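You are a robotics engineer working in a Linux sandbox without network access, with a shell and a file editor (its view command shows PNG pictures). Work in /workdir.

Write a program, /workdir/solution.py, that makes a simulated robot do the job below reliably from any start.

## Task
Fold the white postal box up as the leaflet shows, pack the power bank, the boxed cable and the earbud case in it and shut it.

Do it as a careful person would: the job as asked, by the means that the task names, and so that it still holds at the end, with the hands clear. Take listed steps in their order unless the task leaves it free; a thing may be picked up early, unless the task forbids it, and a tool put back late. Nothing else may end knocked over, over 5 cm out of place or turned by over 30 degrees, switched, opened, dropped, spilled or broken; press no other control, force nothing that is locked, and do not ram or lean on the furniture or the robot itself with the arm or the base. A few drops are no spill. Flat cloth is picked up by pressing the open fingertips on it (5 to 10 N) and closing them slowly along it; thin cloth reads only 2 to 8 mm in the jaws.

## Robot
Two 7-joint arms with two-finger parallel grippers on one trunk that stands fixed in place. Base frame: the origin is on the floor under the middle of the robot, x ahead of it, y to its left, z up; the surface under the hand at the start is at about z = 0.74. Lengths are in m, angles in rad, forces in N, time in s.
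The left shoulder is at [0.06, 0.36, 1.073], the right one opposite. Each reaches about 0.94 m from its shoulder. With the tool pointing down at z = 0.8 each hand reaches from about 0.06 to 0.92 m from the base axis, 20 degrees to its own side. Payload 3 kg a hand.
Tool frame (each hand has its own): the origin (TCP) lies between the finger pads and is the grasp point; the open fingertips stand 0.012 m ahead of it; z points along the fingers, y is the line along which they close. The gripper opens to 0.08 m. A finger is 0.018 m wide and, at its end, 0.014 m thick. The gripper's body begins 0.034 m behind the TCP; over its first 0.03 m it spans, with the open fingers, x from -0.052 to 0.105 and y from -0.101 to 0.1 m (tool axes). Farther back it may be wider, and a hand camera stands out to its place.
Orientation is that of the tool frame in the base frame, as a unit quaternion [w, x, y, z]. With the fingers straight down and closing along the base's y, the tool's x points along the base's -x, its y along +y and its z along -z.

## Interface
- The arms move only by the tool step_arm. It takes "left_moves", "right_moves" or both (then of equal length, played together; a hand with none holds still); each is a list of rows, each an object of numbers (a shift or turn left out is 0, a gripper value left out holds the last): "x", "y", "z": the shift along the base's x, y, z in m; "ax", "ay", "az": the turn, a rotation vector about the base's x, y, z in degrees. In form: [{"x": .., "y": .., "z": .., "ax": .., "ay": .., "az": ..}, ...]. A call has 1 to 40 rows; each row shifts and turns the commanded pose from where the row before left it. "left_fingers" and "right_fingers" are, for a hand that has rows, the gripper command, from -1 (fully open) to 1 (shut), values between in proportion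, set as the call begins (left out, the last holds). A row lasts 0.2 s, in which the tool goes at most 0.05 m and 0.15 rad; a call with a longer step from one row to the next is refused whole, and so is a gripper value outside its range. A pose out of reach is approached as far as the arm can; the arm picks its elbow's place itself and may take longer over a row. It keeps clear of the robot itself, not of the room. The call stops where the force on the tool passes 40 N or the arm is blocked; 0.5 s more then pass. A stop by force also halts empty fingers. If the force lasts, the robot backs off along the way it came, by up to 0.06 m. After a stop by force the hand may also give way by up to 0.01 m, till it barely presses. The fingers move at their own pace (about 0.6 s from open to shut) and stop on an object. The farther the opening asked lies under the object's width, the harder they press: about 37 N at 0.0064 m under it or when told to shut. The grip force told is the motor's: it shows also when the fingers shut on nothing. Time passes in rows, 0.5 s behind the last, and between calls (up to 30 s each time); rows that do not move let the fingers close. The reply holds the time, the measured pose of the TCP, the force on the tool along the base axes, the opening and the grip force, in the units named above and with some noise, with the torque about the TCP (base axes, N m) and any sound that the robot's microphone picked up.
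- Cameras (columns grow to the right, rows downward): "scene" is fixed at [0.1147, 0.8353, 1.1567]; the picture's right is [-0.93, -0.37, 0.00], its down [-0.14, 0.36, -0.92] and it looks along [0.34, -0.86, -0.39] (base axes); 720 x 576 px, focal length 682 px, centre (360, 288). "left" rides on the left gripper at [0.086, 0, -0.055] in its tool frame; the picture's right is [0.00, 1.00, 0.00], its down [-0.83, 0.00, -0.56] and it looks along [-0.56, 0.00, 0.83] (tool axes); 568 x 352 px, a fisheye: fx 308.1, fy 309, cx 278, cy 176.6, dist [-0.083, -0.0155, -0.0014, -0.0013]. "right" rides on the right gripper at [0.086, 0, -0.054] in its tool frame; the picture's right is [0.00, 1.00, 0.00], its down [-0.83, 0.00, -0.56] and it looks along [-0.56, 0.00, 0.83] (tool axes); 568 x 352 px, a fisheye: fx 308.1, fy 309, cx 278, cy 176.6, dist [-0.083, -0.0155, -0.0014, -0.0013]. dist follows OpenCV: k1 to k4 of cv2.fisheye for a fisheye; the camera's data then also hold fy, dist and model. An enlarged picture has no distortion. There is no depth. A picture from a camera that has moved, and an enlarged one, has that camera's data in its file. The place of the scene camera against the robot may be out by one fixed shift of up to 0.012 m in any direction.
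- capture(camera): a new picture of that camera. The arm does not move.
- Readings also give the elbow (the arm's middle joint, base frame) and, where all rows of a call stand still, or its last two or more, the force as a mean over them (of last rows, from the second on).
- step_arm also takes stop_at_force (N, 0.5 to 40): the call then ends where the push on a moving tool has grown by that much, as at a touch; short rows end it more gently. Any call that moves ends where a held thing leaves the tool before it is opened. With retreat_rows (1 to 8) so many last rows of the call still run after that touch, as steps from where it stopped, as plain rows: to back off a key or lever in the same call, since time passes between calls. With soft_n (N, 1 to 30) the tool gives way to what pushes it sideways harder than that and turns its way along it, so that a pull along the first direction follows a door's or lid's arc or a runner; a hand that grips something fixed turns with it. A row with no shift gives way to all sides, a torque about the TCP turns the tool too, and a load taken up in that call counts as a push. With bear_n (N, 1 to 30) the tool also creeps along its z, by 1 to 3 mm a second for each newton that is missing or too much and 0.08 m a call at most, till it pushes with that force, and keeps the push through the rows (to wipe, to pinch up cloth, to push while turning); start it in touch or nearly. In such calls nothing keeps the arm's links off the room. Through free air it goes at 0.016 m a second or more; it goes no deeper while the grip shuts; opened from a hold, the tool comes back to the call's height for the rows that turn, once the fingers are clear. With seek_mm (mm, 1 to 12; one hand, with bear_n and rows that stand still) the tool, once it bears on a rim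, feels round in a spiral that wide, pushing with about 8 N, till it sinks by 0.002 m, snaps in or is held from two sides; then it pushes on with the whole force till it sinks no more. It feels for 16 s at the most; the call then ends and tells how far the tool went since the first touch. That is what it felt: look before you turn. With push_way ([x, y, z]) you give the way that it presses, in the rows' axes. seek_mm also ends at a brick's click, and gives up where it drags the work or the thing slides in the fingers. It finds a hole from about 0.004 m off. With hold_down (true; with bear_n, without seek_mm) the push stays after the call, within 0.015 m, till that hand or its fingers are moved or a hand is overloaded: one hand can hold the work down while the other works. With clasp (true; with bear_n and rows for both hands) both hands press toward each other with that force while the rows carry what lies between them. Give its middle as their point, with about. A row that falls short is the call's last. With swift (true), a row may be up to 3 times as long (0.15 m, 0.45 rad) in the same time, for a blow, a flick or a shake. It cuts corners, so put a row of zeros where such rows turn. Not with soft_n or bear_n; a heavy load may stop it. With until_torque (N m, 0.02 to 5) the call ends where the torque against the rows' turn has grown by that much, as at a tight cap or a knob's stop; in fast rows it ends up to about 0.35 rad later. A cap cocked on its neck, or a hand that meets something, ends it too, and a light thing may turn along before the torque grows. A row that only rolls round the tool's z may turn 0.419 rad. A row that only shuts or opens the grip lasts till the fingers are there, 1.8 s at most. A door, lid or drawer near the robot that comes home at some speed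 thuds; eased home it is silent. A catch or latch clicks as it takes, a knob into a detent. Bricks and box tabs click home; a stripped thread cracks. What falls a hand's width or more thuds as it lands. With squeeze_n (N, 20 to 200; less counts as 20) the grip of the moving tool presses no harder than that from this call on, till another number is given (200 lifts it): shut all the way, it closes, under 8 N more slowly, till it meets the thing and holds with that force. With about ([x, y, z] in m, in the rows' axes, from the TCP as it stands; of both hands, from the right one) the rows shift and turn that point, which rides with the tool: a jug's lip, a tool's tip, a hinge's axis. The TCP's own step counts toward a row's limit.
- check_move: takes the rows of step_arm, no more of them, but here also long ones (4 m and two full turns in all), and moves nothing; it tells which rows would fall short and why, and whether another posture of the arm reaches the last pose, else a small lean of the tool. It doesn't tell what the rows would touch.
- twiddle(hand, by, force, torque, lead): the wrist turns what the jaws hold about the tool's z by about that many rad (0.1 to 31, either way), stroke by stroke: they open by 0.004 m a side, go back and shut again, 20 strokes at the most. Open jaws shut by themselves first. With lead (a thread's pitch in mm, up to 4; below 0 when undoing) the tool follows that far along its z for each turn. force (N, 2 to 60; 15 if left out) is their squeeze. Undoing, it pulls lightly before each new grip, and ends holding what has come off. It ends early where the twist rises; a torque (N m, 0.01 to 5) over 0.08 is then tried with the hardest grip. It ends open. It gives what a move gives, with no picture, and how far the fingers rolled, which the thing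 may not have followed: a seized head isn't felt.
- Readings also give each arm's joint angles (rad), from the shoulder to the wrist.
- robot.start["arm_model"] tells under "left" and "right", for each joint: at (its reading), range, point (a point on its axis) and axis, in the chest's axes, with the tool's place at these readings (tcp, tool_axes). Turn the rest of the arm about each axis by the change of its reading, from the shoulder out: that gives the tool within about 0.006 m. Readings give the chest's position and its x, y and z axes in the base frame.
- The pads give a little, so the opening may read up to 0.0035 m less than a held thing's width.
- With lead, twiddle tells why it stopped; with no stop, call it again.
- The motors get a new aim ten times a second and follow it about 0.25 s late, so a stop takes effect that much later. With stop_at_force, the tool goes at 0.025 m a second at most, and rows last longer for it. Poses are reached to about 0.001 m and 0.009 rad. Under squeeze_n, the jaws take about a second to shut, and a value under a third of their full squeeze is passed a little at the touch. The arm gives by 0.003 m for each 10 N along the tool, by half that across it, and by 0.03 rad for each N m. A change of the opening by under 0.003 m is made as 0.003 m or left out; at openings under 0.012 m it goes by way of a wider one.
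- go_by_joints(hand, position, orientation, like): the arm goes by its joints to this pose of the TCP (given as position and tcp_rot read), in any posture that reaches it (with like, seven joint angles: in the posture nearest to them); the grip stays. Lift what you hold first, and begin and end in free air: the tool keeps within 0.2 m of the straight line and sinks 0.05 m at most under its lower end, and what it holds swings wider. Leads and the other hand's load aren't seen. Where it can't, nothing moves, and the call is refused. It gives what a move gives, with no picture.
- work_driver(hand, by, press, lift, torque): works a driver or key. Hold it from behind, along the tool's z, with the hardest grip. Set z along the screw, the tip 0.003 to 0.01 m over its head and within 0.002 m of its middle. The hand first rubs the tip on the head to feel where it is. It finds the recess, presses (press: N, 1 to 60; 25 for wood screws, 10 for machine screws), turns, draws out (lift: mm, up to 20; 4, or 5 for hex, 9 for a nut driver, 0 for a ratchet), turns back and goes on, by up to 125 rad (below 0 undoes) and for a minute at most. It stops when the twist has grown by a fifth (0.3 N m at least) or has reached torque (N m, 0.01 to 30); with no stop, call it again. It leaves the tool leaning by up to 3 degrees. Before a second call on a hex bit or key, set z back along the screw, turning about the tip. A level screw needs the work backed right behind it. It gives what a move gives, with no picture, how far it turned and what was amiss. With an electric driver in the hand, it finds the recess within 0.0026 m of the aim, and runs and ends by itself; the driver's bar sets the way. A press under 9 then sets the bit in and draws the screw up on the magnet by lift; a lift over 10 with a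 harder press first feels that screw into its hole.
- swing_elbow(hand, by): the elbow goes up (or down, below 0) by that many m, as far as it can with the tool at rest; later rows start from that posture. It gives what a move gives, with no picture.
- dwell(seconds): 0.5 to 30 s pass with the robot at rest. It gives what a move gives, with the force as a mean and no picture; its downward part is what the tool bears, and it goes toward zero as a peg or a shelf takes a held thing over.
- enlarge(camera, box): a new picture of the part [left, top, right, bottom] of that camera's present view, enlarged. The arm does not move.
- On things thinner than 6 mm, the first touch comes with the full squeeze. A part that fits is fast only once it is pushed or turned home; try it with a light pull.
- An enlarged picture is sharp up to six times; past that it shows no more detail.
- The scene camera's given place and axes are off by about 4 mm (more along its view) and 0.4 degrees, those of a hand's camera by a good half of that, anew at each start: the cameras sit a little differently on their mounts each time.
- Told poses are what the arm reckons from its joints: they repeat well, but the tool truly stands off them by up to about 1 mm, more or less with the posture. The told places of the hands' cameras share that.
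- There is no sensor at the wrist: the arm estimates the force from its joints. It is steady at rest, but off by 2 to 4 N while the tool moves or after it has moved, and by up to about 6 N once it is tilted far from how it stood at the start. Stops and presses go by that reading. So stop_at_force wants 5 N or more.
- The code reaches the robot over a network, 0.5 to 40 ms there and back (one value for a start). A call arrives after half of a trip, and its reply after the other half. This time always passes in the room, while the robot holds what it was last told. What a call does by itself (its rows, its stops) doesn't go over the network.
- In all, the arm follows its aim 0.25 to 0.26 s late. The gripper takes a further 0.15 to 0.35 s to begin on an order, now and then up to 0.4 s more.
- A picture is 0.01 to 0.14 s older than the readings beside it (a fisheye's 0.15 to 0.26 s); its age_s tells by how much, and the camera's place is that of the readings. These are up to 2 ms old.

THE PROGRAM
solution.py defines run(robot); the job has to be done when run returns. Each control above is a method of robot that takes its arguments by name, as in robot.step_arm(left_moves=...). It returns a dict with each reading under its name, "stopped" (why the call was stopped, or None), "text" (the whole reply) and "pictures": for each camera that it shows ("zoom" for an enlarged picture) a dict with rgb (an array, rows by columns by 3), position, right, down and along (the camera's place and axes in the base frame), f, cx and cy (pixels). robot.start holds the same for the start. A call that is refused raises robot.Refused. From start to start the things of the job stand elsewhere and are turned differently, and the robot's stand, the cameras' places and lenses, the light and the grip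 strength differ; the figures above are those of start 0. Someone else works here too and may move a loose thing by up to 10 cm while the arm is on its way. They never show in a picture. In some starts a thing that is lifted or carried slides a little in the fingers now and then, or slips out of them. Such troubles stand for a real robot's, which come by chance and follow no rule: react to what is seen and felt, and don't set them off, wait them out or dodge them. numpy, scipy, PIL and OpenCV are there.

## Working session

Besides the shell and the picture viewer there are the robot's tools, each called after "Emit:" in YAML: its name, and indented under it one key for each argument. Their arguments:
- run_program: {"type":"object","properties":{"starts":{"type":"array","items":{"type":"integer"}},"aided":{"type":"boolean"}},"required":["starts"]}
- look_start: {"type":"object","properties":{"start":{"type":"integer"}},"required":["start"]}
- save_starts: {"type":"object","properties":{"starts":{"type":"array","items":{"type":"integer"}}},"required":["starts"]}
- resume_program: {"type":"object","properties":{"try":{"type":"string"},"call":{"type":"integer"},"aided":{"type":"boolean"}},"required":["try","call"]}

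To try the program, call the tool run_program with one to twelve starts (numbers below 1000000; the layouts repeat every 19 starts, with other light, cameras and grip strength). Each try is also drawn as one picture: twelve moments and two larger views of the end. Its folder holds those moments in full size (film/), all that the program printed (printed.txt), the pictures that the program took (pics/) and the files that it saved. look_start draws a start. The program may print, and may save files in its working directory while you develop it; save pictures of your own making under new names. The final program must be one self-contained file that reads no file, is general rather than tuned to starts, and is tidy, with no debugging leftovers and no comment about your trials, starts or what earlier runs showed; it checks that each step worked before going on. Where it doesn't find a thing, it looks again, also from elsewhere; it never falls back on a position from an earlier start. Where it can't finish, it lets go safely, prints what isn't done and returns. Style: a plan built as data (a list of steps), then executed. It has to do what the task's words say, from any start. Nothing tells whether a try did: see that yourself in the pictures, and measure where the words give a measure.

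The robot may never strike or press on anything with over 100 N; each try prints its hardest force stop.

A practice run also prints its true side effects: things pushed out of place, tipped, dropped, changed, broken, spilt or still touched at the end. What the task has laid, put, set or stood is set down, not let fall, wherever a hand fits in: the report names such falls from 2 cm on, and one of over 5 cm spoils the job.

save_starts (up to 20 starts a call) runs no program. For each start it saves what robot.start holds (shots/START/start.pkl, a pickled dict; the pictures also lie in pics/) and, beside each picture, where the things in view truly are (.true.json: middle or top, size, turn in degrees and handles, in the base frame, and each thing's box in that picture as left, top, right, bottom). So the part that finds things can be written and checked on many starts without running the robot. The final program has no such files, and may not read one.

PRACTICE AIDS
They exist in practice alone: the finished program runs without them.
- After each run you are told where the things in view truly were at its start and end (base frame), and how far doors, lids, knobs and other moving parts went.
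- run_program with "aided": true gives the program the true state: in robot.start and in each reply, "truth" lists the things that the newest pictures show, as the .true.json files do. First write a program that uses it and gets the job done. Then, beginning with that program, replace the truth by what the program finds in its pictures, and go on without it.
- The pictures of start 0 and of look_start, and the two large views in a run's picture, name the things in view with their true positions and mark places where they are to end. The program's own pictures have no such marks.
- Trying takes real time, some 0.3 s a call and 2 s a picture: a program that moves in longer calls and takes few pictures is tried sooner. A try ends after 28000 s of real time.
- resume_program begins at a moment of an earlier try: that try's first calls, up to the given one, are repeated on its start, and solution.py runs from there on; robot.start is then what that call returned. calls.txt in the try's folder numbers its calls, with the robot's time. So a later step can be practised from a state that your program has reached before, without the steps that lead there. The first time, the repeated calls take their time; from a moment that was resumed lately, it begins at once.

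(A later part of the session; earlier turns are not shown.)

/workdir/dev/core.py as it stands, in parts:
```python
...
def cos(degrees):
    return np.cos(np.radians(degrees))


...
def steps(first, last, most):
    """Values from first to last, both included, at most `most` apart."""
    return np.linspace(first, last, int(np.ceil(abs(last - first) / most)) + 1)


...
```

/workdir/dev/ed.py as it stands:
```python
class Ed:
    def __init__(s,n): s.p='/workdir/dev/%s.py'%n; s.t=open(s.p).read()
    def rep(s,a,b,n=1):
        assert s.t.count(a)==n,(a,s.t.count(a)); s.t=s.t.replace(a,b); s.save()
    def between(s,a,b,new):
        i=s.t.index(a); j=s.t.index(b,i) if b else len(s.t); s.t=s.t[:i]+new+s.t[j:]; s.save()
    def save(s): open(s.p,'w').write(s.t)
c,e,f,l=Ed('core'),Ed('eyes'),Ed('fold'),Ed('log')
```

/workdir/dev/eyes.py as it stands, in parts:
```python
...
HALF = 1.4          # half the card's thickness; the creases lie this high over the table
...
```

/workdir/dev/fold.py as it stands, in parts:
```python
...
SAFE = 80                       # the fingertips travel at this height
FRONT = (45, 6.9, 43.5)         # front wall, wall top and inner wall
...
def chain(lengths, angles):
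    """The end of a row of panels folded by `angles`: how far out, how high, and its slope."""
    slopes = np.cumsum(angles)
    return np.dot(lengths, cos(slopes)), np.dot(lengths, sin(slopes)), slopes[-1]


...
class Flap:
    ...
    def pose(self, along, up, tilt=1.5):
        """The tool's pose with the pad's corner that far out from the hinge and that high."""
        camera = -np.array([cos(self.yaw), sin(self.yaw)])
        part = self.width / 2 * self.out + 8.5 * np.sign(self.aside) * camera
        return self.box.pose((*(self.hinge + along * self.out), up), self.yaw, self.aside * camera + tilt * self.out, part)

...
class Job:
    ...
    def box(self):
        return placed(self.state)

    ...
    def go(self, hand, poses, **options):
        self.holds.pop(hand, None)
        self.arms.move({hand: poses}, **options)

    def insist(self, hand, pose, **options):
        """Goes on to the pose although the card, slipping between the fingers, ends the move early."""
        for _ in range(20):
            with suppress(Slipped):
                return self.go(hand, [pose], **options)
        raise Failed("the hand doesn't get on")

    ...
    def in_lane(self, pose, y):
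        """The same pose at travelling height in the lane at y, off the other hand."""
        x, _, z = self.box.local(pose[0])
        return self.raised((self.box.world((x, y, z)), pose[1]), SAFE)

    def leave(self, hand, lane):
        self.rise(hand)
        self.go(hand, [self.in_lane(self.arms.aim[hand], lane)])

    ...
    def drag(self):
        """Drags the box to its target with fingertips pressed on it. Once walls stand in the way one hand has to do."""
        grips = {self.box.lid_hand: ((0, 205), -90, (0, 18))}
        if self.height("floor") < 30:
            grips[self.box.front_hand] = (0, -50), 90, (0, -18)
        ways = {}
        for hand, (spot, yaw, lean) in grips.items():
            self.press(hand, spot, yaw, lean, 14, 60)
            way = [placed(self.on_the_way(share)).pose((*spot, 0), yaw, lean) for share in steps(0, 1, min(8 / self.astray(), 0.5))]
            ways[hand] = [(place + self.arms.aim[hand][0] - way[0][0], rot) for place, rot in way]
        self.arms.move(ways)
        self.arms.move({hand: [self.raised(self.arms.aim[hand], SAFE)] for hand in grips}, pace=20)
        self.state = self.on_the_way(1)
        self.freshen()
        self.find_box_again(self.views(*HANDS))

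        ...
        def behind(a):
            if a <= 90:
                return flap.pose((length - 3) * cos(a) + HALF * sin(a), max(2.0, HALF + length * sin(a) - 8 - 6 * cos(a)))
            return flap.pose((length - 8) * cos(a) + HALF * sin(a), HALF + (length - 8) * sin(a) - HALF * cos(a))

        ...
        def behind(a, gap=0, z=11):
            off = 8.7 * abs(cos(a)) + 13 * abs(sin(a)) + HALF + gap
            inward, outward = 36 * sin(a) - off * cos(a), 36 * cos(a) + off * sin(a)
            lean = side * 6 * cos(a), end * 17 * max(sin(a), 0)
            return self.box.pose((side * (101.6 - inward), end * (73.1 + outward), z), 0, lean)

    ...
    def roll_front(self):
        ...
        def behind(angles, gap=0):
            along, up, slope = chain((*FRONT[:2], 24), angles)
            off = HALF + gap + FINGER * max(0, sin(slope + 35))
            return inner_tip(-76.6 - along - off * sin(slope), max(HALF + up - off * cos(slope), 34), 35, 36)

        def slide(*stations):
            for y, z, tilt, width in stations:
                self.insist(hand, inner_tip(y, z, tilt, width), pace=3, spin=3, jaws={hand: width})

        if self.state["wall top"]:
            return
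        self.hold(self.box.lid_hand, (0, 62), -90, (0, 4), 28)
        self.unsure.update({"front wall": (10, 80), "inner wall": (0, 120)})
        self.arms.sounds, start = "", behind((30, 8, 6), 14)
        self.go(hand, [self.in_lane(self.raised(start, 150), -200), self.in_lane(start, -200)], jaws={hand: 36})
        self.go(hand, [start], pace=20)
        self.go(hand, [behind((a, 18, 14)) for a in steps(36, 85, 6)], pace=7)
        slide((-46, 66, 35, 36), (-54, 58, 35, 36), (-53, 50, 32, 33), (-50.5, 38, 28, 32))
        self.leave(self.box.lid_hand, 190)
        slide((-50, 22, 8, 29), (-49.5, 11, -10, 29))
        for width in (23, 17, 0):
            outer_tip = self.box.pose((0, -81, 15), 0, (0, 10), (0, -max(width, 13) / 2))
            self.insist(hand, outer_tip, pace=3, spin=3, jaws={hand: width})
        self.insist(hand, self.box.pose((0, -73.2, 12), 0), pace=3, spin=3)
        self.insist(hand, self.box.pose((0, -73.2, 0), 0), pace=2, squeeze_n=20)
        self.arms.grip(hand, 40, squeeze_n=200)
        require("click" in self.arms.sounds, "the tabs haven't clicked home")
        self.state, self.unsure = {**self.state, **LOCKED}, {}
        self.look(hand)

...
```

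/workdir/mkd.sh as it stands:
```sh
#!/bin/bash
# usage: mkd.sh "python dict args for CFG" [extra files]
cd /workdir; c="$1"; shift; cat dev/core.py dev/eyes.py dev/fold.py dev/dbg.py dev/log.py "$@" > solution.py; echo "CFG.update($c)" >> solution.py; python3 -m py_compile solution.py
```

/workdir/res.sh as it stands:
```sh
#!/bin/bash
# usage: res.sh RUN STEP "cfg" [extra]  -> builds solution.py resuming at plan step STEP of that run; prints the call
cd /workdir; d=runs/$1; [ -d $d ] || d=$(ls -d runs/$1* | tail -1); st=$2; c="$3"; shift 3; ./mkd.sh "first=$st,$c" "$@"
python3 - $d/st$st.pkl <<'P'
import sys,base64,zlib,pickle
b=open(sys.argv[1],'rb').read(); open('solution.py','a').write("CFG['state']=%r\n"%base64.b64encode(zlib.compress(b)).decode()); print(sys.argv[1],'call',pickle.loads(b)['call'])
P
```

```bash
cd /workdir; cp dev/fold.py dev/fold_v5.py; python3 - <<'E'
exec(open('/workdir/dev/ed.py').read())
f.rep("grips = {self.box.lid_hand: ((0, 205), -90, (0, 18))}","grips = {self.box.lid_hand: ((0, 205), -90, (0, 4))}")
f.rep("grips[self.box.front_hand] = (0, -50), 90, (0, -18)","grips[self.box.front_hand] = (0, -50), 90, (0, -4)")
f.rep("""        self.leave(self.box.lid_hand, 190)
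""","""        self.go(self.box.lid_hand, [self.box.pose((0, y, z), -90, (0, 4)) for y, z in ((62, 16), (100, 30), (190, SAFE))], pace=15)
""")
f.rep("""        self.insist(hand, self.box.pose((0, -73.2, 12), 0), pace=3, spin=3)
        self.insist(hand, self.box.pose((0, -73.2, 0), 0), pace=2, squeeze_n=20)
""","""        self.insist(hand, self.box.pose((0, -73.2, 14), 0, (5, 0)), pace=3, spin=3)
        self.insist(hand, self.box.pose((0, -72, 14), 0, (5, 0)), jaws={hand: 13})
        self.insist(hand, self.box.pose((0, -72, 5), 0, (5, 0)), pace=2)
        self.insist(hand, self.box.pose((0, -72, -2), 0, (5, 0)), pace=2)
        self.insist(hand, self.box.pose((0, -73.2, -2), 0, (5, 0)), jaws={hand: 0}, squeeze_n=20, rest=6)
""")
E
./res.sh 089_start14 11 "last=11" dev/x3.py
```

```text
runs/089_start14/st11.pkl call 322
```

Emit:
resume_program:
  try: "089_start14"
  call: 322
  aided: true

```text
start 14: the program ran to its end; ended at 522 s after 48 calls; force stops 0; side effects: none; picture: runs/092_start14/film.png
truly, at the start (base frame, m): white postal box middle [0.479, -0.002, 0.741], turned 21.0 degrees; power bank middle [0.619, 0.498, 0.75], turned -115.0 degrees; white postal box inside top [0.479, 0.0, 0.743], turned 21.0 degrees; boxed cable middle [0.415, -0.268, 0.75], turned -88.0 degrees; earbud case middle [0.592, -0.249, 0.75], turned -175.0 degrees; white postal box right lid wing middle [0.514, 0.223, 0.741], turned to 0.0 degrees (shut 90.0, open 0.0); white postal box right back ear middle [0.559, 0.136, 0.741], turned to 0.0 degrees (shut 90.0, open 0.0); white postal box inner wall middle [0.534, -0.142, 0.741], turned to -0.0 degrees (shut 90.0, open 0.0); box leaflet middle [0.866, 0.166, 0.873], turned -100.0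 degrees; white postal box wall top middle [0.525, -0.118, 0.741], turned to -0.0 degrees (shut 90.0, open 0.0); white postal box right side middle [0.595, 0.044, 0.741], turned to 0.0 degrees (shut 90.0, open 0.0); white postal box front wall middle [0.515, -0.094, 0.741], turned to -0.0 degrees (shut 90.0, open 0.0); white postal box right front ear middle [0.632, -0.051, 0.741], turned to -0.0 degrees (shut 90.0, open 0.0); white postal box lid middle [0.409, 0.178, 0.741], turned to -0.0 degrees (shut 90.0, open 0.0); white postal box back wall middle [0.443, 0.091, 0.741], turned to -0.0 degrees (shut 90.0, open 0.0); white postal box lid flap middle [0.376, 0.262, 0.741], turned to 0.0 degrees (shut 90.0, open 0.0)
truly, at the end (base frame, m): white postal box middle [0.512, -0.05, 0.742], turned 1.0 degrees; power bank middle [0.619, 0.498, 0.75], turned -115.0 degrees; white postal box inside top [0.512, -0.048, 0.743], turned 1.0 degrees; boxed cable middle [0.383, -0.43, 0.75], turned -179.0 degrees; earbud case middle [0.656, -0.36, 0.75], turned -180.0 degrees; white postal box inner wall middle [0.514, -0.134, 0.792], turned to 75.7 degrees (shut 90.0, open 0.0); white postal box wall top middle [0.514, -0.154, 0.781], turned to 29.4 degrees (shut 90.0, open 0.0); white postal box front wall middle [0.514, -0.14, 0.759], turned to 52.3 degrees (shut 90.0, open 0.0); white postal box lid middle [0.507, 0.143, 0.742], turned to 0.0 degrees (shut 90.0, open 0.0); white postal box right front ear middle [0.587, -0.122, 0.765], turned to 88.8 degrees (shut 90.0, open 0.0); white postal box left front ear middle [0.44, -0.125, 0.764], turned to 89.4 degrees (shut 90.0, open 0.0); white postal box back wall middle [0.509, 0.049, 0.742], turned to -0.0 degrees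 (shut 90.0, open 0.0); white postal box lid flap middle [0.505, 0.233, 0.742], turned to 0.1 degrees (shut 90.0, open 0.0); white postal box right side middle [0.614, -0.047, 0.764], turned to 89.0 degrees (shut 90.0, open 0.0); white postal box right lid wing middle [0.621, 0.149, 0.742], turned to 0.5 degrees (shut 90.0, open 0.0); white postal box left side middle [0.41, -0.052, 0.764], turned to 89.5 degrees (shut 90.0, open 0.0)
truly, parts that move: white postal box right lid wing turns from 90 (shut) to 0 (open) degrees: 0 at the start, 0 to 0.5 on the way, 0.5 at the end; white postal box right back ear turns from 90 (shut) to 0 (open) degrees: 0 at the start, -22.3 to 0 on the way, -22.3 at the end; white postal box inner wall turns from 90 (shut) to 0 (open) degrees: -0 at the start, -0 to 132.4 on the way, 75.7 at the end; white postal box wall top turns from 90 (shut) to 0 (open) degrees: -0 at the start, -0 to 57.4 on the way, 29.4 at the end; white postal box right side turns from 90 (shut) to 0 (open) degrees: 0 at the start, 0 to 89 on the way, 89 at the end; white postal box front wall turns from 90 (shut) to 0 (open) degrees: -0 at the start, -0 to 90.8 on the way, 52.3 at the end; white postal box right front ear turns from 90 (shut) to 0 (open) degrees: -0 at the start, -0 to 93.2 on the way, 88.8 at the end; white postal box lid turns from 90 (shut) to 0 (open) degrees: -0 at the start, -0.2 to 0.5 on the way, 0 at the end
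331 w32 t1 i24 y0 -78.4 c3 [-122.   29.] e [-147.2   68.3] out [-210.   74.] in [-180.   95.] [-2.  1.] ears 91 90
332 w32 t1 i24 y0 -78.4 c3 [-122.   29.] e [-147.2   68.3] out [-190.   15.] in [-160.   36.] [-1.  1.] ears 91 90
333 w85 t4 i30 y0 -77.4 c3 [-82.  53.] e [-59.2  93.9] out [-106.   59.] in [-76.  80.] [-3.  1.] ears 91 90
334 w91 t13 i48 y0 -78.4 c3 [-76.  53.] e [-35.3  75.2] out [-78.  49.] in [-48.  70.] [-7.  3.] ears 93 93
335 w88 t13 i61 y0 -78.4 c3 [-79.  53.] e [-35.2  68.4] out [-83.  42.] in [-53.  63.] [1. 7.] ears 91 90
336 w87 t13 i78 y0 -78.4 c3 [-80.  53.] e [-33.1  54.3] out [-81.  37.] in [-53.  55.] [-2.  8.] ears 91 90
337 w91 t13 i102 y0 -78.4 c3 [-76.  53.] e [-34.4  33. ] out [-79.  27.] in [-50.  42.] [-2.  6.] ears 91 90
339 w90 t10 i129 y0 -76.4 c3 [-76.  53.] e [-44.7  18.5] out [-78.  22.] in [-49.  26.] [-1.  6.] ears 90 90
340 w90 t14 i132 y0 -75.4 c3 [-73.  53.] e [-48.  14.] out [-80.  21.] in [-50.  15.] [-3.  8.] ears 90 90
341 w91 t23 i132 y0 -78.4 c3 [-75.  53.] e [-55.6  10.5] out [-83.  17.] in [-57.  12.] [-0.  1.] ears 90 90
342 w91 t38 i128 y0 -79.4 c3 [-75.  52.] e [-63.9   6.5] out [-82.  17.] in [-64.  14.] [-1. -0.] ears 90 90
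343 w91 t54 i124 y0 -77.4 c3 [-71.  50.] e [-70.3   3.9] out [-80.  17.] in [-70.  15.] [-0.  1.] ears 90 90
344 w91 t57 i122 y0 -77.4 c3 [-71.  50.] e [-70.9   3.6] out [-78.  16.] in [-69.  16.] [-2. -0.] ears 90 90
345 w90 t47 i124 y0 -78.4 c3 [-73.  51.] e [-66.    5.1] out [-80.  16.] in [-66.  16.] [-2.  0.] ears 90 90
346 w90 t48 i123 y0 -78.4 c3 [-73.  51.] e [-66.6   4.9] out [-79.   7.] in [-66.   7.] [-2.  2.] ears 90 90
347 w90 t50 i122 y0 -78.4 c3 [-73.  51.] e [-66.8   4.7] out [-79.   7.] in [-66.   7.] [-3. 19.] ears 90 90
348 w91 t57 i122 y0 -78.4 c3 [-72.  50.] e [-71.8   3.6] out [-79.   6.] in [-70.   6.] [-3. 16.] ears 90 90
349 w87 t41 i106 y0 -82.4 c3 [-81.  52.] e [-53.4  14.2] out [-95.   7.] in [-55.   7.] [-1.  4.] ears 89 90
[11] the tabs haven't clicked home

[11] NOT DONE
```

```bash
cd /workdir; python3 - <<'E'
exec(open('/workdir/dev/ed.py').read())
f.rep("chain((*FRONT[:2], 24), angles)","chain((*FRONT[:2], 10), angles)")
f.rep("max(HALF + up - off * cos(slope), 34), 35, 36)","max(HALF + up - off * cos(slope), 30), 35, 25)")
f.rep("self.in_lane(start, -200)], jaws={hand: 36})","self.in_lane(start, -200)], jaws={hand: 25})")
f.rep("self.go(hand, [behind((a, 18, 14)) for a in steps(36, 85, 6)], pace=7)","self.go(hand, [behind((a, 6, 24)) for a in steps(36, 88, 6)], pace=7)")
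f.rep("slide((-46, 66, 35, 36), (-54, 58, 35, 36), (-53, 50, 32, 33), (-50.5, 38, 28, 32))","slide((-63, 60, 35, 25), (-58, 55, 35, 25), (-57, 49, 35, 25), (-57, 42, 35, 25), (-55, 34, 28, 25))")
f.rep("""        self.insist(hand, self.box.pose((0, -73.2, 14), 0, (5, 0)), pace=3, spin=3)
        self.insist(hand, self.box.pose((0, -72, 14), 0, (5, 0)), jaws={hand: 13})
        self.insist(hand, self.box.pose((0, -72, 5), 0, (5, 0)), pace=2)
        self.insist(hand, self.box.pose((0, -72, -2), 0, (5, 0)), pace=2)
        self.insist(hand, self.box.pose((0, -73.2, -2), 0, (5, 0)), jaws={hand: 0}, squeeze_n=20, rest=6)
""","""        self.insist(hand, self.box.pose((0, -73.2, 12), 0), pace=3, spin=3)
        self.insist(hand, self.box.pose((0, -73.2, 0), 0), pace=2, squeeze_n=20)
""")
E
./res.sh 089_start14 11 "last=11" dev/x3.py
```

```text
runs/089_start14/st11.pkl call 322
```

Emit:
resume_program:
  try: "089_start14"
  call: 322
  aided: true

```text
start 14: the program ran to its end; ended at 505 s after 30 calls; force stops 1, the hardest at 42 N; side effects: none; picture: runs/093_start14/film.png
truly, at the start (base frame, m): white postal box middle [0.479, -0.002, 0.741], turned 21.0 degrees; power bank middle [0.619, 0.498, 0.75], turned -115.0 degrees; white postal box inside top [0.479, 0.0, 0.743], turned 21.0 degrees; boxed cable middle [0.415, -0.268, 0.75], turned -88.0 degrees; earbud case middle [0.592, -0.249, 0.75], turned -175.0 degrees; white postal box right lid wing middle [0.514, 0.223, 0.741], turned to 0.0 degrees (shut 90.0, open 0.0); white postal box right back ear middle [0.559, 0.136, 0.741], turned to 0.0 degrees (shut 90.0, open 0.0); white postal box inner wall middle [0.534, -0.142, 0.741], turned to -0.0 degrees (shut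 90.0, open 0.0); box leaflet middle [0.866, 0.166, 0.873], turned -100.0 degrees; white postal box wall top middle [0.525, -0.118, 0.741], turned to -0.0 degrees (shut 90.0, open 0.0); white postal box right side middle [0.595, 0.044, 0.741], turned to 0.0 degrees (shut 90.0, open 0.0); white postal box front wall middle [0.515, -0.094, 0.741], turned to -0.0 degrees (shut 90.0, open 0.0); white postal box right front ear middle [0.632, -0.051, 0.741], turned to -0.0 degrees (shut 90.0, open 0.0); white postal box lid middle [0.409, 0.178, 0.741], turned to -0.0 degrees (shut 90.0, open 0.0); white postal box back wall middle [0.443, 0.091, 0.741], turned to -0.0 degrees (shut 90.0, open 0.0); white postal box lid flap middle [0.376, 0.262, 0.741], turned to 0.0 degrees (shut 90.0, open 0.0)
truly, at the end (base frame, m): white postal box middle [0.512, -0.012, 0.742], turned 1.0 degrees; power bank middle [0.619, 0.498, 0.75], turned -115.0 degrees; white postal box inside top [0.512, -0.011, 0.743], turned 1.0 degrees; boxed cable middle [0.383, -0.43, 0.75], turned -179.0 degrees; earbud case middle [0.656, -0.36, 0.75], turned -180.0 degrees; white postal box inner wall middle [0.515, -0.11, 0.805], turned to 24.4 degrees (shut 90.0, open 0.0); white postal box wall top middle [0.515, -0.117, 0.781], turned to 32.4 degrees (shut 90.0, open 0.0); white postal box front wall middle [0.514, -0.103, 0.759], turned to 52.2 degrees (shut 90.0, open 0.0); white postal box lid middle [0.507, 0.181, 0.742], turned to 0.0 degrees (shut 90.0, open 0.0); white postal box back wall middle [0.51, 0.087, 0.742], turned to -0.0 degrees (shut 90.0, open 0.0); white postal box right front ear middle [0.587, -0.083, 0.764], turned to 91.0 degrees (shut 90.0, open 0.0); white postal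 box left front ear middle [0.441, -0.087, 0.764], turned to 89.9 degrees (shut 90.0, open 0.0); white postal box right back ear middle [0.621, 0.087, 0.764], turned to -22.3 degrees (shut 90.0, open 0.0); white postal box left back ear middle [0.394, 0.079, 0.764], turned to -33.8 degrees (shut 90.0, open 0.0); white postal box left lid wing middle [0.393, 0.181, 0.742], turned to 0.1 degrees (shut 90.0, open 0.0); white postal box right lid wing middle [0.621, 0.187, 0.742], turned to 0.1 degrees (shut 90.0, open 0.0)
truly, parts that move: white postal box right lid wing turns from 90 (shut) to 0 (open) degrees: 0 at the start, 0 to 0.1 on the way, 0.1 at the end; white postal box right back ear turns from 90 (shut) to 0 (open) degrees: 0 at the start, -22.3 to 0 on the way, -22.3 at the end; white postal box inner wall turns from 90 (shut) to 0 (open) degrees: -0 at the start, -0 to 48.2 on the way, 24.4 at the end; white postal box wall top turns from 90 (shut) to 0 (open) degrees: -0 at the start, -0 to 61.2 on the way, 32.4 at the end; white postal box right side turns from 90 (shut) to 0 (open) degrees: 0 at the start, 0 to 89.3 on the way, 89.3 at the end; white postal box front wall turns from 90 (shut) to 0 (open) degrees: -0 at the start, -0 to 91.6 on the way, 52.2 at the end; white postal box right front ear turns from 90 (shut) to 0 (open) degrees: -0 at the start, -0 to 114.5 on the way, 91 at the end; white postal box lid turns from 90 (shut) to 0 (open) degrees: -0 at the start, -0.3 to -0 on the way, 0 at the end
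331 w32 t1 i24 y0 -78.4 c3 [-122.   29.] e [-147.2   68.3] out [-205.   77.] in [-184.   91.] [-2.  1.] ears 91 90
332 w32 t1 i24 y0 -78.4 c3 [-122.   29.] e [-147.2   68.3] out [-170.   18.] in [-150.   32.] [-2.  1.] ears 91 90
333 w88 t3 i26 y0 -77.4 c3 [-79.  53.] e [-58.   94.8] out [-102.   54.] in [-81.  68.] [-4.  1.] ears 91 90
334 w92 t12 i40 y0 -77.4 c3 [-75.  53.] e [-37.4  81.1] out [-90.  50.] in [-70.  64.] [-12.   5.] ears 113 113
335 w92 t15 i45 y0 -77.4 c3 [-74.  53.] e [-33.2  75. ] out [-84.  46.] in [-64.  60.] [-11.   8.] ears 114 115
336 w92 t32 i48 y0 -77.4 c3 [-72.  52.] e [-26.3  58.4] out [-81.  40.] in [-60.  55.] [-7. 11.] ears 114 113
337 w91 t51 i48 y0 -77.4 c3 [-71.  51.] e [-25.2  42. ] out [-79.  34.] in [-58.  49.] [-2. 13.] ears 109 108
338 w91 t56 i44 y0 -77.4 c3 [-70.  50.] e [-24.9  41. ] out [-81.  36.] in [-58.  49.] [-7. 32.] ears 110 110
340 w91 t60 i39 y0 -77.5 c3 [-71.  50.] e [-25.   41.9] out [-83.  38.] in [-55.  49.] [-1.  8.] ears 95 94
[11] the arm stopped: stopped in row 4 (right hand): the force on the tool passed its limit at 42 N (the readings a

[11] NOT DONE
```

```bash
cd /workdir; python3 - <<'E'
exec(open('/workdir/dev/ed.py').read())
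f.rep("slide((-63, 60, 35, 25), (-58, 55, 35, 25), (-57, 49, 35, 25), (-57, 42, 35, 25), (-55, 34, 28, 25))","slide((-63, 60, 35, 25), (-59, 55, 35, 25), (-64, 51, 35, 25), (-63, 45, 35, 25), (-61, 39, 35, 25), (-56, 32, 26, 25))")
E
./res.sh 089_start14 11 "last=11" dev/x3.py
```

```text
runs/089_start14/st11.pkl call 322
```

Emit:
resume_program:
  try: "089_start14"
  call: 322
  aided: true

```text
start 14: the program ran to its end; ended at 519 s after 47 calls; force stops 0; side effects: none; picture: runs/094_start14/film.png
truly, at the start (base frame, m): white postal box middle [0.479, -0.002, 0.741], turned 21.0 degrees; power bank middle [0.619, 0.498, 0.75], turned -115.0 degrees; white postal box inside top [0.479, 0.0, 0.743], turned 21.0 degrees; boxed cable middle [0.415, -0.268, 0.75], turned -88.0 degrees; earbud case middle [0.592, -0.249, 0.75], turned -175.0 degrees; white postal box right lid wing middle [0.514, 0.223, 0.741], turned to 0.0 degrees (shut 90.0, open 0.0); white postal box right back ear middle [0.559, 0.136, 0.741], turned to 0.0 degrees (shut 90.0, open 0.0); white postal box inner wall middle [0.534, -0.142, 0.741], turned to -0.0 degrees (shut 90.0, open 0.0); box leaflet middle [0.866, 0.166, 0.873], turned -100.0 degrees; white postal box wall top middle [0.525, -0.118, 0.741], turned to -0.0 degrees (shut 90.0, open 0.0); white postal box right side middle [0.595, 0.044, 0.741], turned to 0.0 degrees (shut 90.0, open 0.0); white postal box front wall middle [0.515, -0.094, 0.741], turned to -0.0 degrees (shut 90.0, open 0.0); white postal box right front ear middle [0.632, -0.051, 0.741], turned to -0.0 degrees (shut 90.0, open 0.0); white postal box lid middle [0.409, 0.178, 0.741], turned to -0.0 degrees (shut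 90.0, open 0.0); white postal box back wall middle [0.443, 0.091, 0.741], turned to -0.0 degrees (shut 90.0, open 0.0); white postal box lid flap middle [0.376, 0.262, 0.741], turned to 0.0 degrees (shut 90.0, open 0.0)
truly, at the end (base frame, m): white postal box middle [0.514, -0.057, 0.742], turned 2.0 degrees; power bank middle [0.619, 0.498, 0.75], turned -115.0 degrees; white postal box inside top [0.514, -0.055, 0.743], turned 2.0 degrees; boxed cable middle [0.383, -0.43, 0.75], turned -179.0 degrees; earbud case middle [0.656, -0.36, 0.75], turned -180.0 degrees; white postal box lid middle [0.508, 0.136, 0.741], turned to 0.0 degrees (shut 90.0, open 0.0); white postal box lid flap middle [0.506, 0.226, 0.742], turned to 0.0 degrees (shut 90.0, open 0.0); white postal box back wall middle [0.511, 0.042, 0.741], turned to -0.0 degrees (shut 90.0, open 0.0); white postal box left lid wing middle [0.394, 0.136, 0.742], turned to 0.1 degrees (shut 90.0, open 0.0); white postal box wall top middle [0.516, -0.131, 0.787], turned to 80.3 degrees (shut 90.0, open 0.0); white postal box right lid wing middle [0.622, 0.142, 0.742], turned to 0.1 degrees (shut 90.0, open 0.0); white postal box right back ear middle [0.622, 0.043, 0.764], turned to -22.3 degrees (shut 90.0, open 0.0); white postal box left back ear middle [0.396, 0.034, 0.764], turned to -33.8 degrees (shut 90.0, open 0.0); white postal box front wall middle [0.516, -0.134, 0.764], turned to 89.4 degrees (shut 90.0, open 0.0); white postal box inner wall middle [0.516, -0.127, 0.766], turned to 98.7 degrees (shut 90.0, open 0.0); white postal box left front ear middle [0.443, -0.133, 0.764], turned to 89.6 degrees (shut 90.0, open 0.0)
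truly, parts that move: white postal box right lid wing turns from 90 (shut) to 0 (open) degrees: 0 at the start, 0 to 0.1 on the way, 0.1 at the end; white postal box right back ear turns from 90 (shut) to 0 (open) degrees: 0 at the start, -22.3 to 0 on the way, -22.3 at the end; white postal box inner wall turns from 90 (shut) to 0 (open) degrees: -0 at the start, -0 to 112.5 on the way, 98.7 at the end; white postal box wall top turns from 90 (shut) to 0 (open) degrees: -0 at the start, -0 to 97.5 on the way, 80.3 at the end; white postal box right side turns from 90 (shut) to 0 (open) degrees: 0 at the start, 0 to 90 on the way, 89.7 at the end; white postal box front wall turns from 90 (shut) to 0 (open) degrees: -0 at the start, -0 to 91.8 on the way, 89.4 at the end; white postal box right front ear turns from 90 (shut) to 0 (open) degrees: -0 at the start, -0 to 117.6 on the way, 89.6 at the end; white postal box lid turns from 90 (shut) to 0 (open) degrees: -0 at the start, -0.3 to -0 on the way, 0 at the end
331 w32 t1 i24 y0 -77.4 c3 [-121.   29.] e [-146.1   68.4] out [-205.   76.] in [-184.   91.] [0. 2.] ears 91 90
332 w32 t1 i24 y0 -77.4 c3 [-121.   29.] e [-146.1   68.4] out [-171.   17.] in [-150.   32.] [-2.  1.] ears 91 90
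333 w88 t3 i26 y0 -77.4 c3 [-79.  53.] e [-58.2  94.8] out [-102.   53.] in [-82.  68.] [-4.  1.] ears 91 90
334 w92 t13 i38 y0 -77.4 c3 [-74.  53.] e [-37.6  81.4] out [-91.  49.] in [-71.  63.] [-13.   6.] ears 115 115
335 w92 t17 i41 y0 -76.5 c3 [-73.  53.] e [-32.7  76.5] out [-86.  45.] in [-65.  59.] [-12.   6.] ears 118 119
336 w91 t17 i43 y0 -76.5 c3 [-73.  53.] e [-32.7  75.4] out [-87.  43.] in [-66.  58.] [-4. 16.] ears 106 106
337 w90 t39 i52 y0 -76.5 c3 [-72.  52.] e [-25.3  50.9] out [-84.  38.] in [-63.  53.] [ 1. 16.] ears 92 92
338 w90 t71 i47 y0 -76.5 c3 [-70.  49.] e [-28.8  27.1] out [-83.  31.] in [-61.  46.] [-0. 13.] ears 94 90
339 w89 t90 i43 y0 -76.5 c3 [-71.  47.] e [-35.9  15.5] out [-79.  24.] in [-56.  36.] [-0.  6.] ears 91 90
341 w88 t96 i44 y0 -76.5 c3 [-71.  46.] e [-40.5  10.9] out [-79.  21.] in [-51.  25.] [-1.  5.] ears 90 90
342 w89 t97 i56 y0 -74.5 c3 [-69.  46.] e [-47.2   4.4] out [-80.  20.] in [-51.  15.] [-4.  5.] ears 90 90
343 w89 t93 i66 y0 -78.5 c3 [-72.  46.] e [-54.8   2.9] out [-83.  18.] in [-58.  14.] [1. 4.] ears 90 90
344 w91 t78 i88 y0 -79.5 c3 [-72.  48.] e [-60.8   2.7] out [-84.  19.] in [-63.  16.] [-1.  4.] ears 92 92
345 w90 t69 i111 y0 -77.5 c3 [-71.  49.] e [-71.    2.3] out [-81.  18.] in [-70.  16.] [-1.  4.] ears 90 90
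346 w90 t67 i112 y0 -77.5 c3 [-71.  49.] e [-71.    2.5] out [-79.  17.] in [-70.  17.] [0. 6.] ears 90 90
[11] heard click, click
347 w90 t81 i100 y0 -77.5 c3 [-71.  48.] e [-71.    1.1] out [-79.  13.] in [-69.  12.] [ 1. 26.] ears 90 90
348 w89 t80 i99 y0 -77.5 c3 [-71.  48.] e [-69.8   1.1] out [-94.  12.] in [-54.  12.] [-1. -0.] ears 90 90
349 w89 t80 i99 y0 -77.5 c3 [-71.  48.] e [-69.8   1.1] out [-127.  171.] in [-126.  171.] [-1.  1.] ears nan 90

[11] END call 351 t=519
```

```bash
cd /workdir; python3 - <<'E'
exec(open('/workdir/dev/ed.py').read())
f.rep("""        self.insist(hand, self.box.pose((0, -73.2, 12), 0), pace=3, spin=3)
        self.insist(hand, self.box.pose((0, -73.2, 0), 0), pace=2, squeeze_n=20)
""","""        self.insist(hand, self.box.pose((0, -73.2, 14), 0, (5, 0)), pace=3, spin=3)
        self.insist(hand, self.box.pose((0, -72.2, 14), 0, (5, 0)), jaws={hand: 12.5})
        for z in (5, 1, -3, -6):
            self.insist(hand, self.box.pose((0, -72.2, z), 0, (5, 0)), pace=2)
        self.insist(hand, self.box.pose((0, -73.2, -6), 0, (5, 0)), jaws={hand: 0}, squeeze_n=20, rest=6)
""")
E
./res.sh 089_start3 11 "last=11" dev/x3.py
```

```text
runs/089_start3/st11.pkl call 218
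```

Emit:
resume_program:
  try: "089_start3"
  call: 218
  aided: true

```text
start 3: the program ran to its end; ended at 358 s after 33 calls; force stops 1, the hardest at 47 N; side effects: post box inner is still touched; picture: runs/095_start3/film.png
truly, at the start (base frame, m): white postal box middle [0.712, 0.056, 0.741], turned 6.0 degrees; power bank middle [0.613, 0.446, 0.75], turned -58.0 degrees; white postal box inside top [0.712, 0.058, 0.743], turned 6.0 degrees; boxed cable middle [0.597, -0.212, 0.75], turned -9.0 degrees; earbud case middle [0.697, -0.446, 0.75], turned 52.0 degrees; white postal box left front ear middle [0.6, -0.059, 0.741], turned to -0.0 degrees (shut 90.0, open 0.0); white postal box left lid wing middle [0.578, 0.239, 0.741], turned to 0.0 degrees (shut 90.0, open 0.0); white postal box inner wall middle [0.728, -0.094, 0.741], turned to 0.0 degrees (shut 90.0, open 0.0); white postal box left back ear middle [0.578, 0.141, 0.741], turned to 0.0 degrees (shut 90.0, open 0.0); white postal box wall top middle [0.725, -0.069, 0.741], turned to -0.0 degrees (shut 90.0, open 0.0); white postal box front wall middle [0.723, -0.043, 0.741], turned to -0.0 degrees (shut 90.0, open 0.0); white postal box lid middle [0.691, 0.248, 0.741], turned to 0.0 degrees (shut 90.0, open 0.0); white postal box left side middle [0.589, 0.043, 0.741], turned to 0.0 degrees (shut 90.0, open 0.0); white postal box lid flap middle [0.682, 0.337, 0.741], turned to 0.0 degrees (shut 90.0, open 0.0); white postal box back wall middle [0.701, 0.155, 0.741], turned to -0.0 degrees (shut 90.0, open 0.0); white postal box right front ear middle [0.846, -0.032, 0.741], turned to -0.0 degrees (shut 90.0, open 0.0)
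truly, at the end (base frame, m): white postal box middle [0.661, -0.009, 0.742], turned 2.0 degrees; power bank middle [0.613, 0.446, 0.75], turned -58.0 degrees; white postal box inside top [0.661, -0.008, 0.743], turned 2.0 degrees; boxed cable middle [0.583, -0.256, 0.75], turned -6.0 degrees; earbud case middle [0.697, -0.446, 0.75], turned 52.0 degrees; white postal box inner wall middle [0.663, -0.099, 0.808], turned to 18.4 degrees (shut 90.0, open 0.0); white postal box wall top middle [0.664, -0.108, 0.784], turned to 35.2 degrees (shut 90.0, open 0.0); white postal box front wall middle [0.663, -0.097, 0.761], turned to 60.1 degrees (shut 90.0, open 0.0); white postal box lid middle [0.654, 0.184, 0.741], turned to -0.0 degrees (shut 90.0, open 0.0); white postal box back wall middle [0.657, 0.09, 0.741], turned to -0.0 degrees (shut 90.0, open 0.0); white postal box right front ear middle [0.74, -0.079, 0.769], turned to 90.9 degrees (shut 90.0, open 0.0); white postal box left front ear middle [0.586, -0.085, 0.769], turned to 89.9 degrees (shut 90.0, open 0.0); white postal box right back ear middle [0.769, 0.092, 0.762], turned to -13.1 degrees (shut 90.0, open 0.0); white postal box left back ear middle [0.54, 0.083, 0.761], turned to -28.2 degrees (shut 90.0, open 0.0); white postal box right lid wing middle [0.768, 0.19, 0.742], turned to 0.1 degrees (shut 90.0, open 0.0); white postal box left lid wing middle [0.54, 0.183, 0.742], turned to 0.1 degrees (shut 90.0, open 0.0)
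truly, parts that move: white postal box left front ear turns from 90 (shut) to 0 (open) degrees: -0 at the start, -55.2 to 153.8 on the way, 89.9 at the end; white postal box left lid wing turns from 90 (shut) to 0 (open) degrees: 0 at the start, 0 to 0.1 on the way, 0.1 at the end; white postal box inner wall turns from 90 (shut) to 0 (open) degrees: 0 at the start, -0.1 to 42.3 on the way, 18.4 at the end; white postal box left back ear turns from 90 (shut) to 0 (open) degrees: 0 at the start, -55.2 to 0 on the way, -28.2 at the end; white postal box wall top turns from 90 (shut) to 0 (open) degrees: -0 at the start, -0 to 63 on the way, 35.2 at the end; white postal box front wall turns from 90 (shut) to 0 (open) degrees: -0 at the start, -0.1 to 97.8 on the way, 60.1 at the end; white postal box lid turns from 90 (shut) to 0 (open) degrees: 0 at the start, -0.1 to 0.1 on the way, -0 at the end; white postal box left side turns from 90 (shut) to 0 (open) degrees: 0 at the start, 0 to 153.4 on the way, 79.7 at the end
228 w34 t1 i18 y0 -78.1 c3 [-121.   30.] e [-149.1   67.6] out [-204.   78.] in [-184.   92.] [-1.  1.] ears 91 90
229 w34 t1 i18 y0 -78.1 c3 [-121.   30.] e [-149.1   67.6] out [-170.   19.] in [-150.   33.] [-2.  0.] ears 91 90
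230 w89 t3 i19 y0 -77.1 c3 [-77.  53.] e [-60.5  96.6] out [-102.   54.] in [-82.  68.] [-3. -1.] ears 91 90
231 w92 t16 i33 y0 -77.1 c3 [-73.  53.] e [-37.7  82.7] out [-89.  51.] in [-70.  64.] [-15.   3.] ears 107 124
232 w97 t16 i31 y0 -77.2 c3 [-69.  52.] e [-31.8  79.9] out [-85.  46.] in [-65.  59.] [-10.   3.] ears 137 150
233 w97 t15 i31 y0 -77.2 c3 [-69.  52.] e [-32.1  80.5] out [-86.  43.] in [-66.  57.] [-3.  6.] ears 136 143
234 w97 t16 i32 y0 -77.2 c3 [-69.  52.] e [-30.4  78.6] out [-86.  42.] in [-65.  56.] [-3. 17.] ears 136 145
235 w97 t48 i31 y0 -77.2 c3 [-66.  50.] e [-19.3  53. ] out [-82.  37.] in [-60.  52.] [-0. 20.] ears 136 147
236 w98 t60 i16 y0 -77.2 c3 [-65.  49.] e [-18.4  53.3] out [-82.  39.] in [-60.  50.] [-9. 32.] ears 138 149
238 w94 t52 i20 y0 -67.2 c3 [-59.  50.] e [-13.4  61.2] out [-81.  44.] in [-54.  53.] [-1.  7.] ears 112 112
[11] the arm stopped: stopped in row 5 (right hand): the force on the tool passed its limit at 47 N (the readings a

[11] NOT DONE
```

```bash
cd /workdir; python3 - <<'E'
exec(open('/workdir/dev/ed.py').read())
f.rep("slide((-63, 60, 35, 25), (-59, 55, 35, 25), (-64, 51, 35, 25), (-63, 45, 35, 25), (-61, 39, 35, 25), (-56, 32, 26, 25))",
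"slide((-65, 59, 35, 25), (-60, 53, 35, 25), (-60, 46, 35, 25), (-68, 62, 35, 25), (-79, 69, 35, 25), (-60, 58, 35, 29), (-58, 46, 35, 29), (-54, 34, 26, 29))")
E
./res.sh 089_start3 11 "last=11" dev/x3.py
```

```text
runs/089_start3/st11.pkl call 218
```

Emit:
resume_program:
  try: "089_start3"
  call: 218
  aided: true

```text
start 3: the program ran to its end; ended at 359 s after 35 calls; force stops 1, the hardest at 41 N; side effects: none; picture: runs/096_start3/film.png
truly, at the start (base frame, m): white postal box middle [0.712, 0.056, 0.741], turned 6.0 degrees; power bank middle [0.613, 0.446, 0.75], turned -58.0 degrees; white postal box inside top [0.712, 0.058, 0.743], turned 6.0 degrees; boxed cable middle [0.597, -0.212, 0.75], turned -9.0 degrees; earbud case middle [0.697, -0.446, 0.75], turned 52.0 degrees; white postal box left front ear middle [0.6, -0.059, 0.741], turned to -0.0 degrees (shut 90.0, open 0.0); white postal box left lid wing middle [0.578, 0.239, 0.741], turned to 0.0 degrees (shut 90.0, open 0.0); white postal box inner wall middle [0.728, -0.094, 0.741], turned to 0.0 degrees (shut 90.0, open 0.0); white postal box left back ear middle [0.578, 0.141, 0.741], turned to 0.0 degrees (shut 90.0, open 0.0); white postal box wall top middle [0.725, -0.069, 0.741], turned to -0.0 degrees (shut 90.0, open 0.0); white postal box front wall middle [0.723, -0.043, 0.741], turned to -0.0 degrees (shut 90.0, open 0.0); white postal box lid middle [0.691, 0.248, 0.741], turned to 0.0 degrees (shut 90.0, open 0.0); white postal box left side middle [0.589, 0.043, 0.741], turned to 0.0 degrees (shut 90.0, open 0.0); white postal box lid flap middle [0.682, 0.337, 0.741], turned to 0.0 degrees (shut 90.0, open 0.0); white postal box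 back wall middle [0.701, 0.155, 0.741], turned to -0.0 degrees (shut 90.0, open 0.0); white postal box right front ear middle [0.846, -0.032, 0.741], turned to -0.0 degrees (shut 90.0, open 0.0)
truly, at the end (base frame, m): white postal box middle [0.659, 0.006, 0.742], turned 2.0 degrees; power bank middle [0.613, 0.446, 0.75], turned -58.0 degrees; white postal box inside top [0.659, 0.008, 0.743], turned 2.0 degrees; boxed cable middle [0.583, -0.256, 0.75], turned -6.0 degrees; white postal box inner wall middle [0.663, -0.099, 0.806], turned to 19.6 degrees (shut 90.0, open 0.0); white postal box wall top middle [0.663, -0.098, 0.781], turned to 18.7 degrees (shut 90.0, open 0.0); white postal box front wall middle [0.662, -0.084, 0.76], turned to 53.1 degrees (shut 90.0, open 0.0); white postal box left front ear middle [0.584, -0.069, 0.769], turned to 90.2 degrees (shut 90.0, open 0.0); white postal box right front ear middle [0.739, -0.064, 0.769], turned to 90.9 degrees (shut 90.0, open 0.0); white postal box right side middle [0.765, 0.01, 0.764], turned to 79.2 degrees (shut 90.0, open 0.0); white postal box left side middle [0.554, 0.003, 0.764], turned to 79.7 degrees (shut 90.0, open 0.0); white postal box back wall middle [0.656, 0.106, 0.742], turned to 0.0 degrees (shut 90.0, open 0.0); white postal box right back ear middle [0.767, 0.108, 0.762], turned to -13.1 degrees (shut 90.0, open 0.0); white postal box left back ear middle [0.538, 0.098, 0.761], turned to -30.1 degrees (shut 90.0, open 0.0); white postal box lid middle [0.653, 0.199, 0.741], turned to -0.0 degrees (shut 90.0, open 0.0); white postal box right lid wing middle [0.767, 0.206, 0.742], turned to 0.1 degrees (shut 90.0, open 0.0)
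truly, parts that move: white postal box left front ear turns from 90 (shut) to 0 (open) degrees: -0 at the start, -0 to 153.2 on the way, 90.2 at the end; white postal box left lid wing turns from 90 (shut) to 0 (open) degrees: 0 at the start, 0 to 0.1 on the way, 0.1 at the end; white postal box inner wall turns from 90 (shut) to 0 (open) degrees: 0 at the start, 0 to 41 on the way, 19.6 at the end; white postal box left back ear turns from 90 (shut) to 0 (open) degrees: 0 at the start, -30.2 to 0 on the way, -30.1 at the end; white postal box wall top turns from 90 (shut) to 0 (open) degrees: -0 at the start, -0 to 39.2 on the way, 18.7 at the end; white postal box front wall turns from 90 (shut) to 0 (open) degrees: -0 at the start, -0 to 98.4 on the way, 53.1 at the end; white postal box lid turns from 90 (shut) to 0 (open) degrees: 0 at the start, -0.1 to 0 on the way, -0 at the end; white postal box left side turns from 90 (shut) to 0 (open) degrees: 0 at the start, 0 to 87.3 on the way, 79.7 at the end
228 w34 t1 i18 y0 -77.5 c3 [-121.   30.] e [-148.5   67.6] out [-204.   77.] in [-184.   91.] [-0. -1.] ears 91 90
229 w34 t1 i18 y0 -77.5 c3 [-120.   31.] e [-148.1   68. ] out [-170.   17.] in [-150.   31.] [-1. -0.] ears 91 90
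230 w90 t3 i19 y0 -77.5 c3 [-77.  53.] e [-59.8  96.4] out [-101.   54.] in [-81.  68.] [-4. -2.] ears 91 90
231 w92 t15 i32 y0 -76.6 c3 [-73.  53.] e [-37.7  83. ] out [-90.  49.] in [-71.  63.] [-13.   2.] ears 107 120
232 w97 t16 i31 y0 -75.6 c3 [-67.  52.] e [-29.8  79.7] out [-86.  44.] in [-67.  57.] [-12.   1.] ears 142 152
233 w98 t17 i31 y0 -75.6 c3 [-66.  52.] e [-27.1  77.5] out [-85.  41.] in [-65.  55.] [-10.  13.] ears 146 153
234 w94 t10 i25 y0 -75.6 c3 [-71.  53.] e [-41.5  89.1] out [-89.  50.] in [-69.  64.] [-3. -2.] ears 109 117
235 w86 t7 i22 y0 -75.6 c3 [-78.  53.] e [-58.2  95.3] out [-100.   58.] in [-80.  72.] [-0. -1.] ears 91 90
236 w94 t15 i34 y0 -75.6 c3 [-70.  53.] e [-33.   80.7] out [-85.  46.] in [-61.  63.] [-5.  3.] ears 108 116
237 w94 t35 i41 y0 -75.6 c3 [-68.  52.] e [-22.8  60.4] out [-80.  38.] in [-56.  56.] [-0. 14.] ears 108 113
238 w94 t38 i34 y0 -75.6 c3 [-68.  51.] e [-23.2  62.6] out [-81.  42.] in [-55.  56.] [0. 7.] ears 111 113
[11] the arm stopped: stopped in row 4 (right hand): the force on the tool passed its limit at 41 N (the readings a

[11] NOT DONE
```

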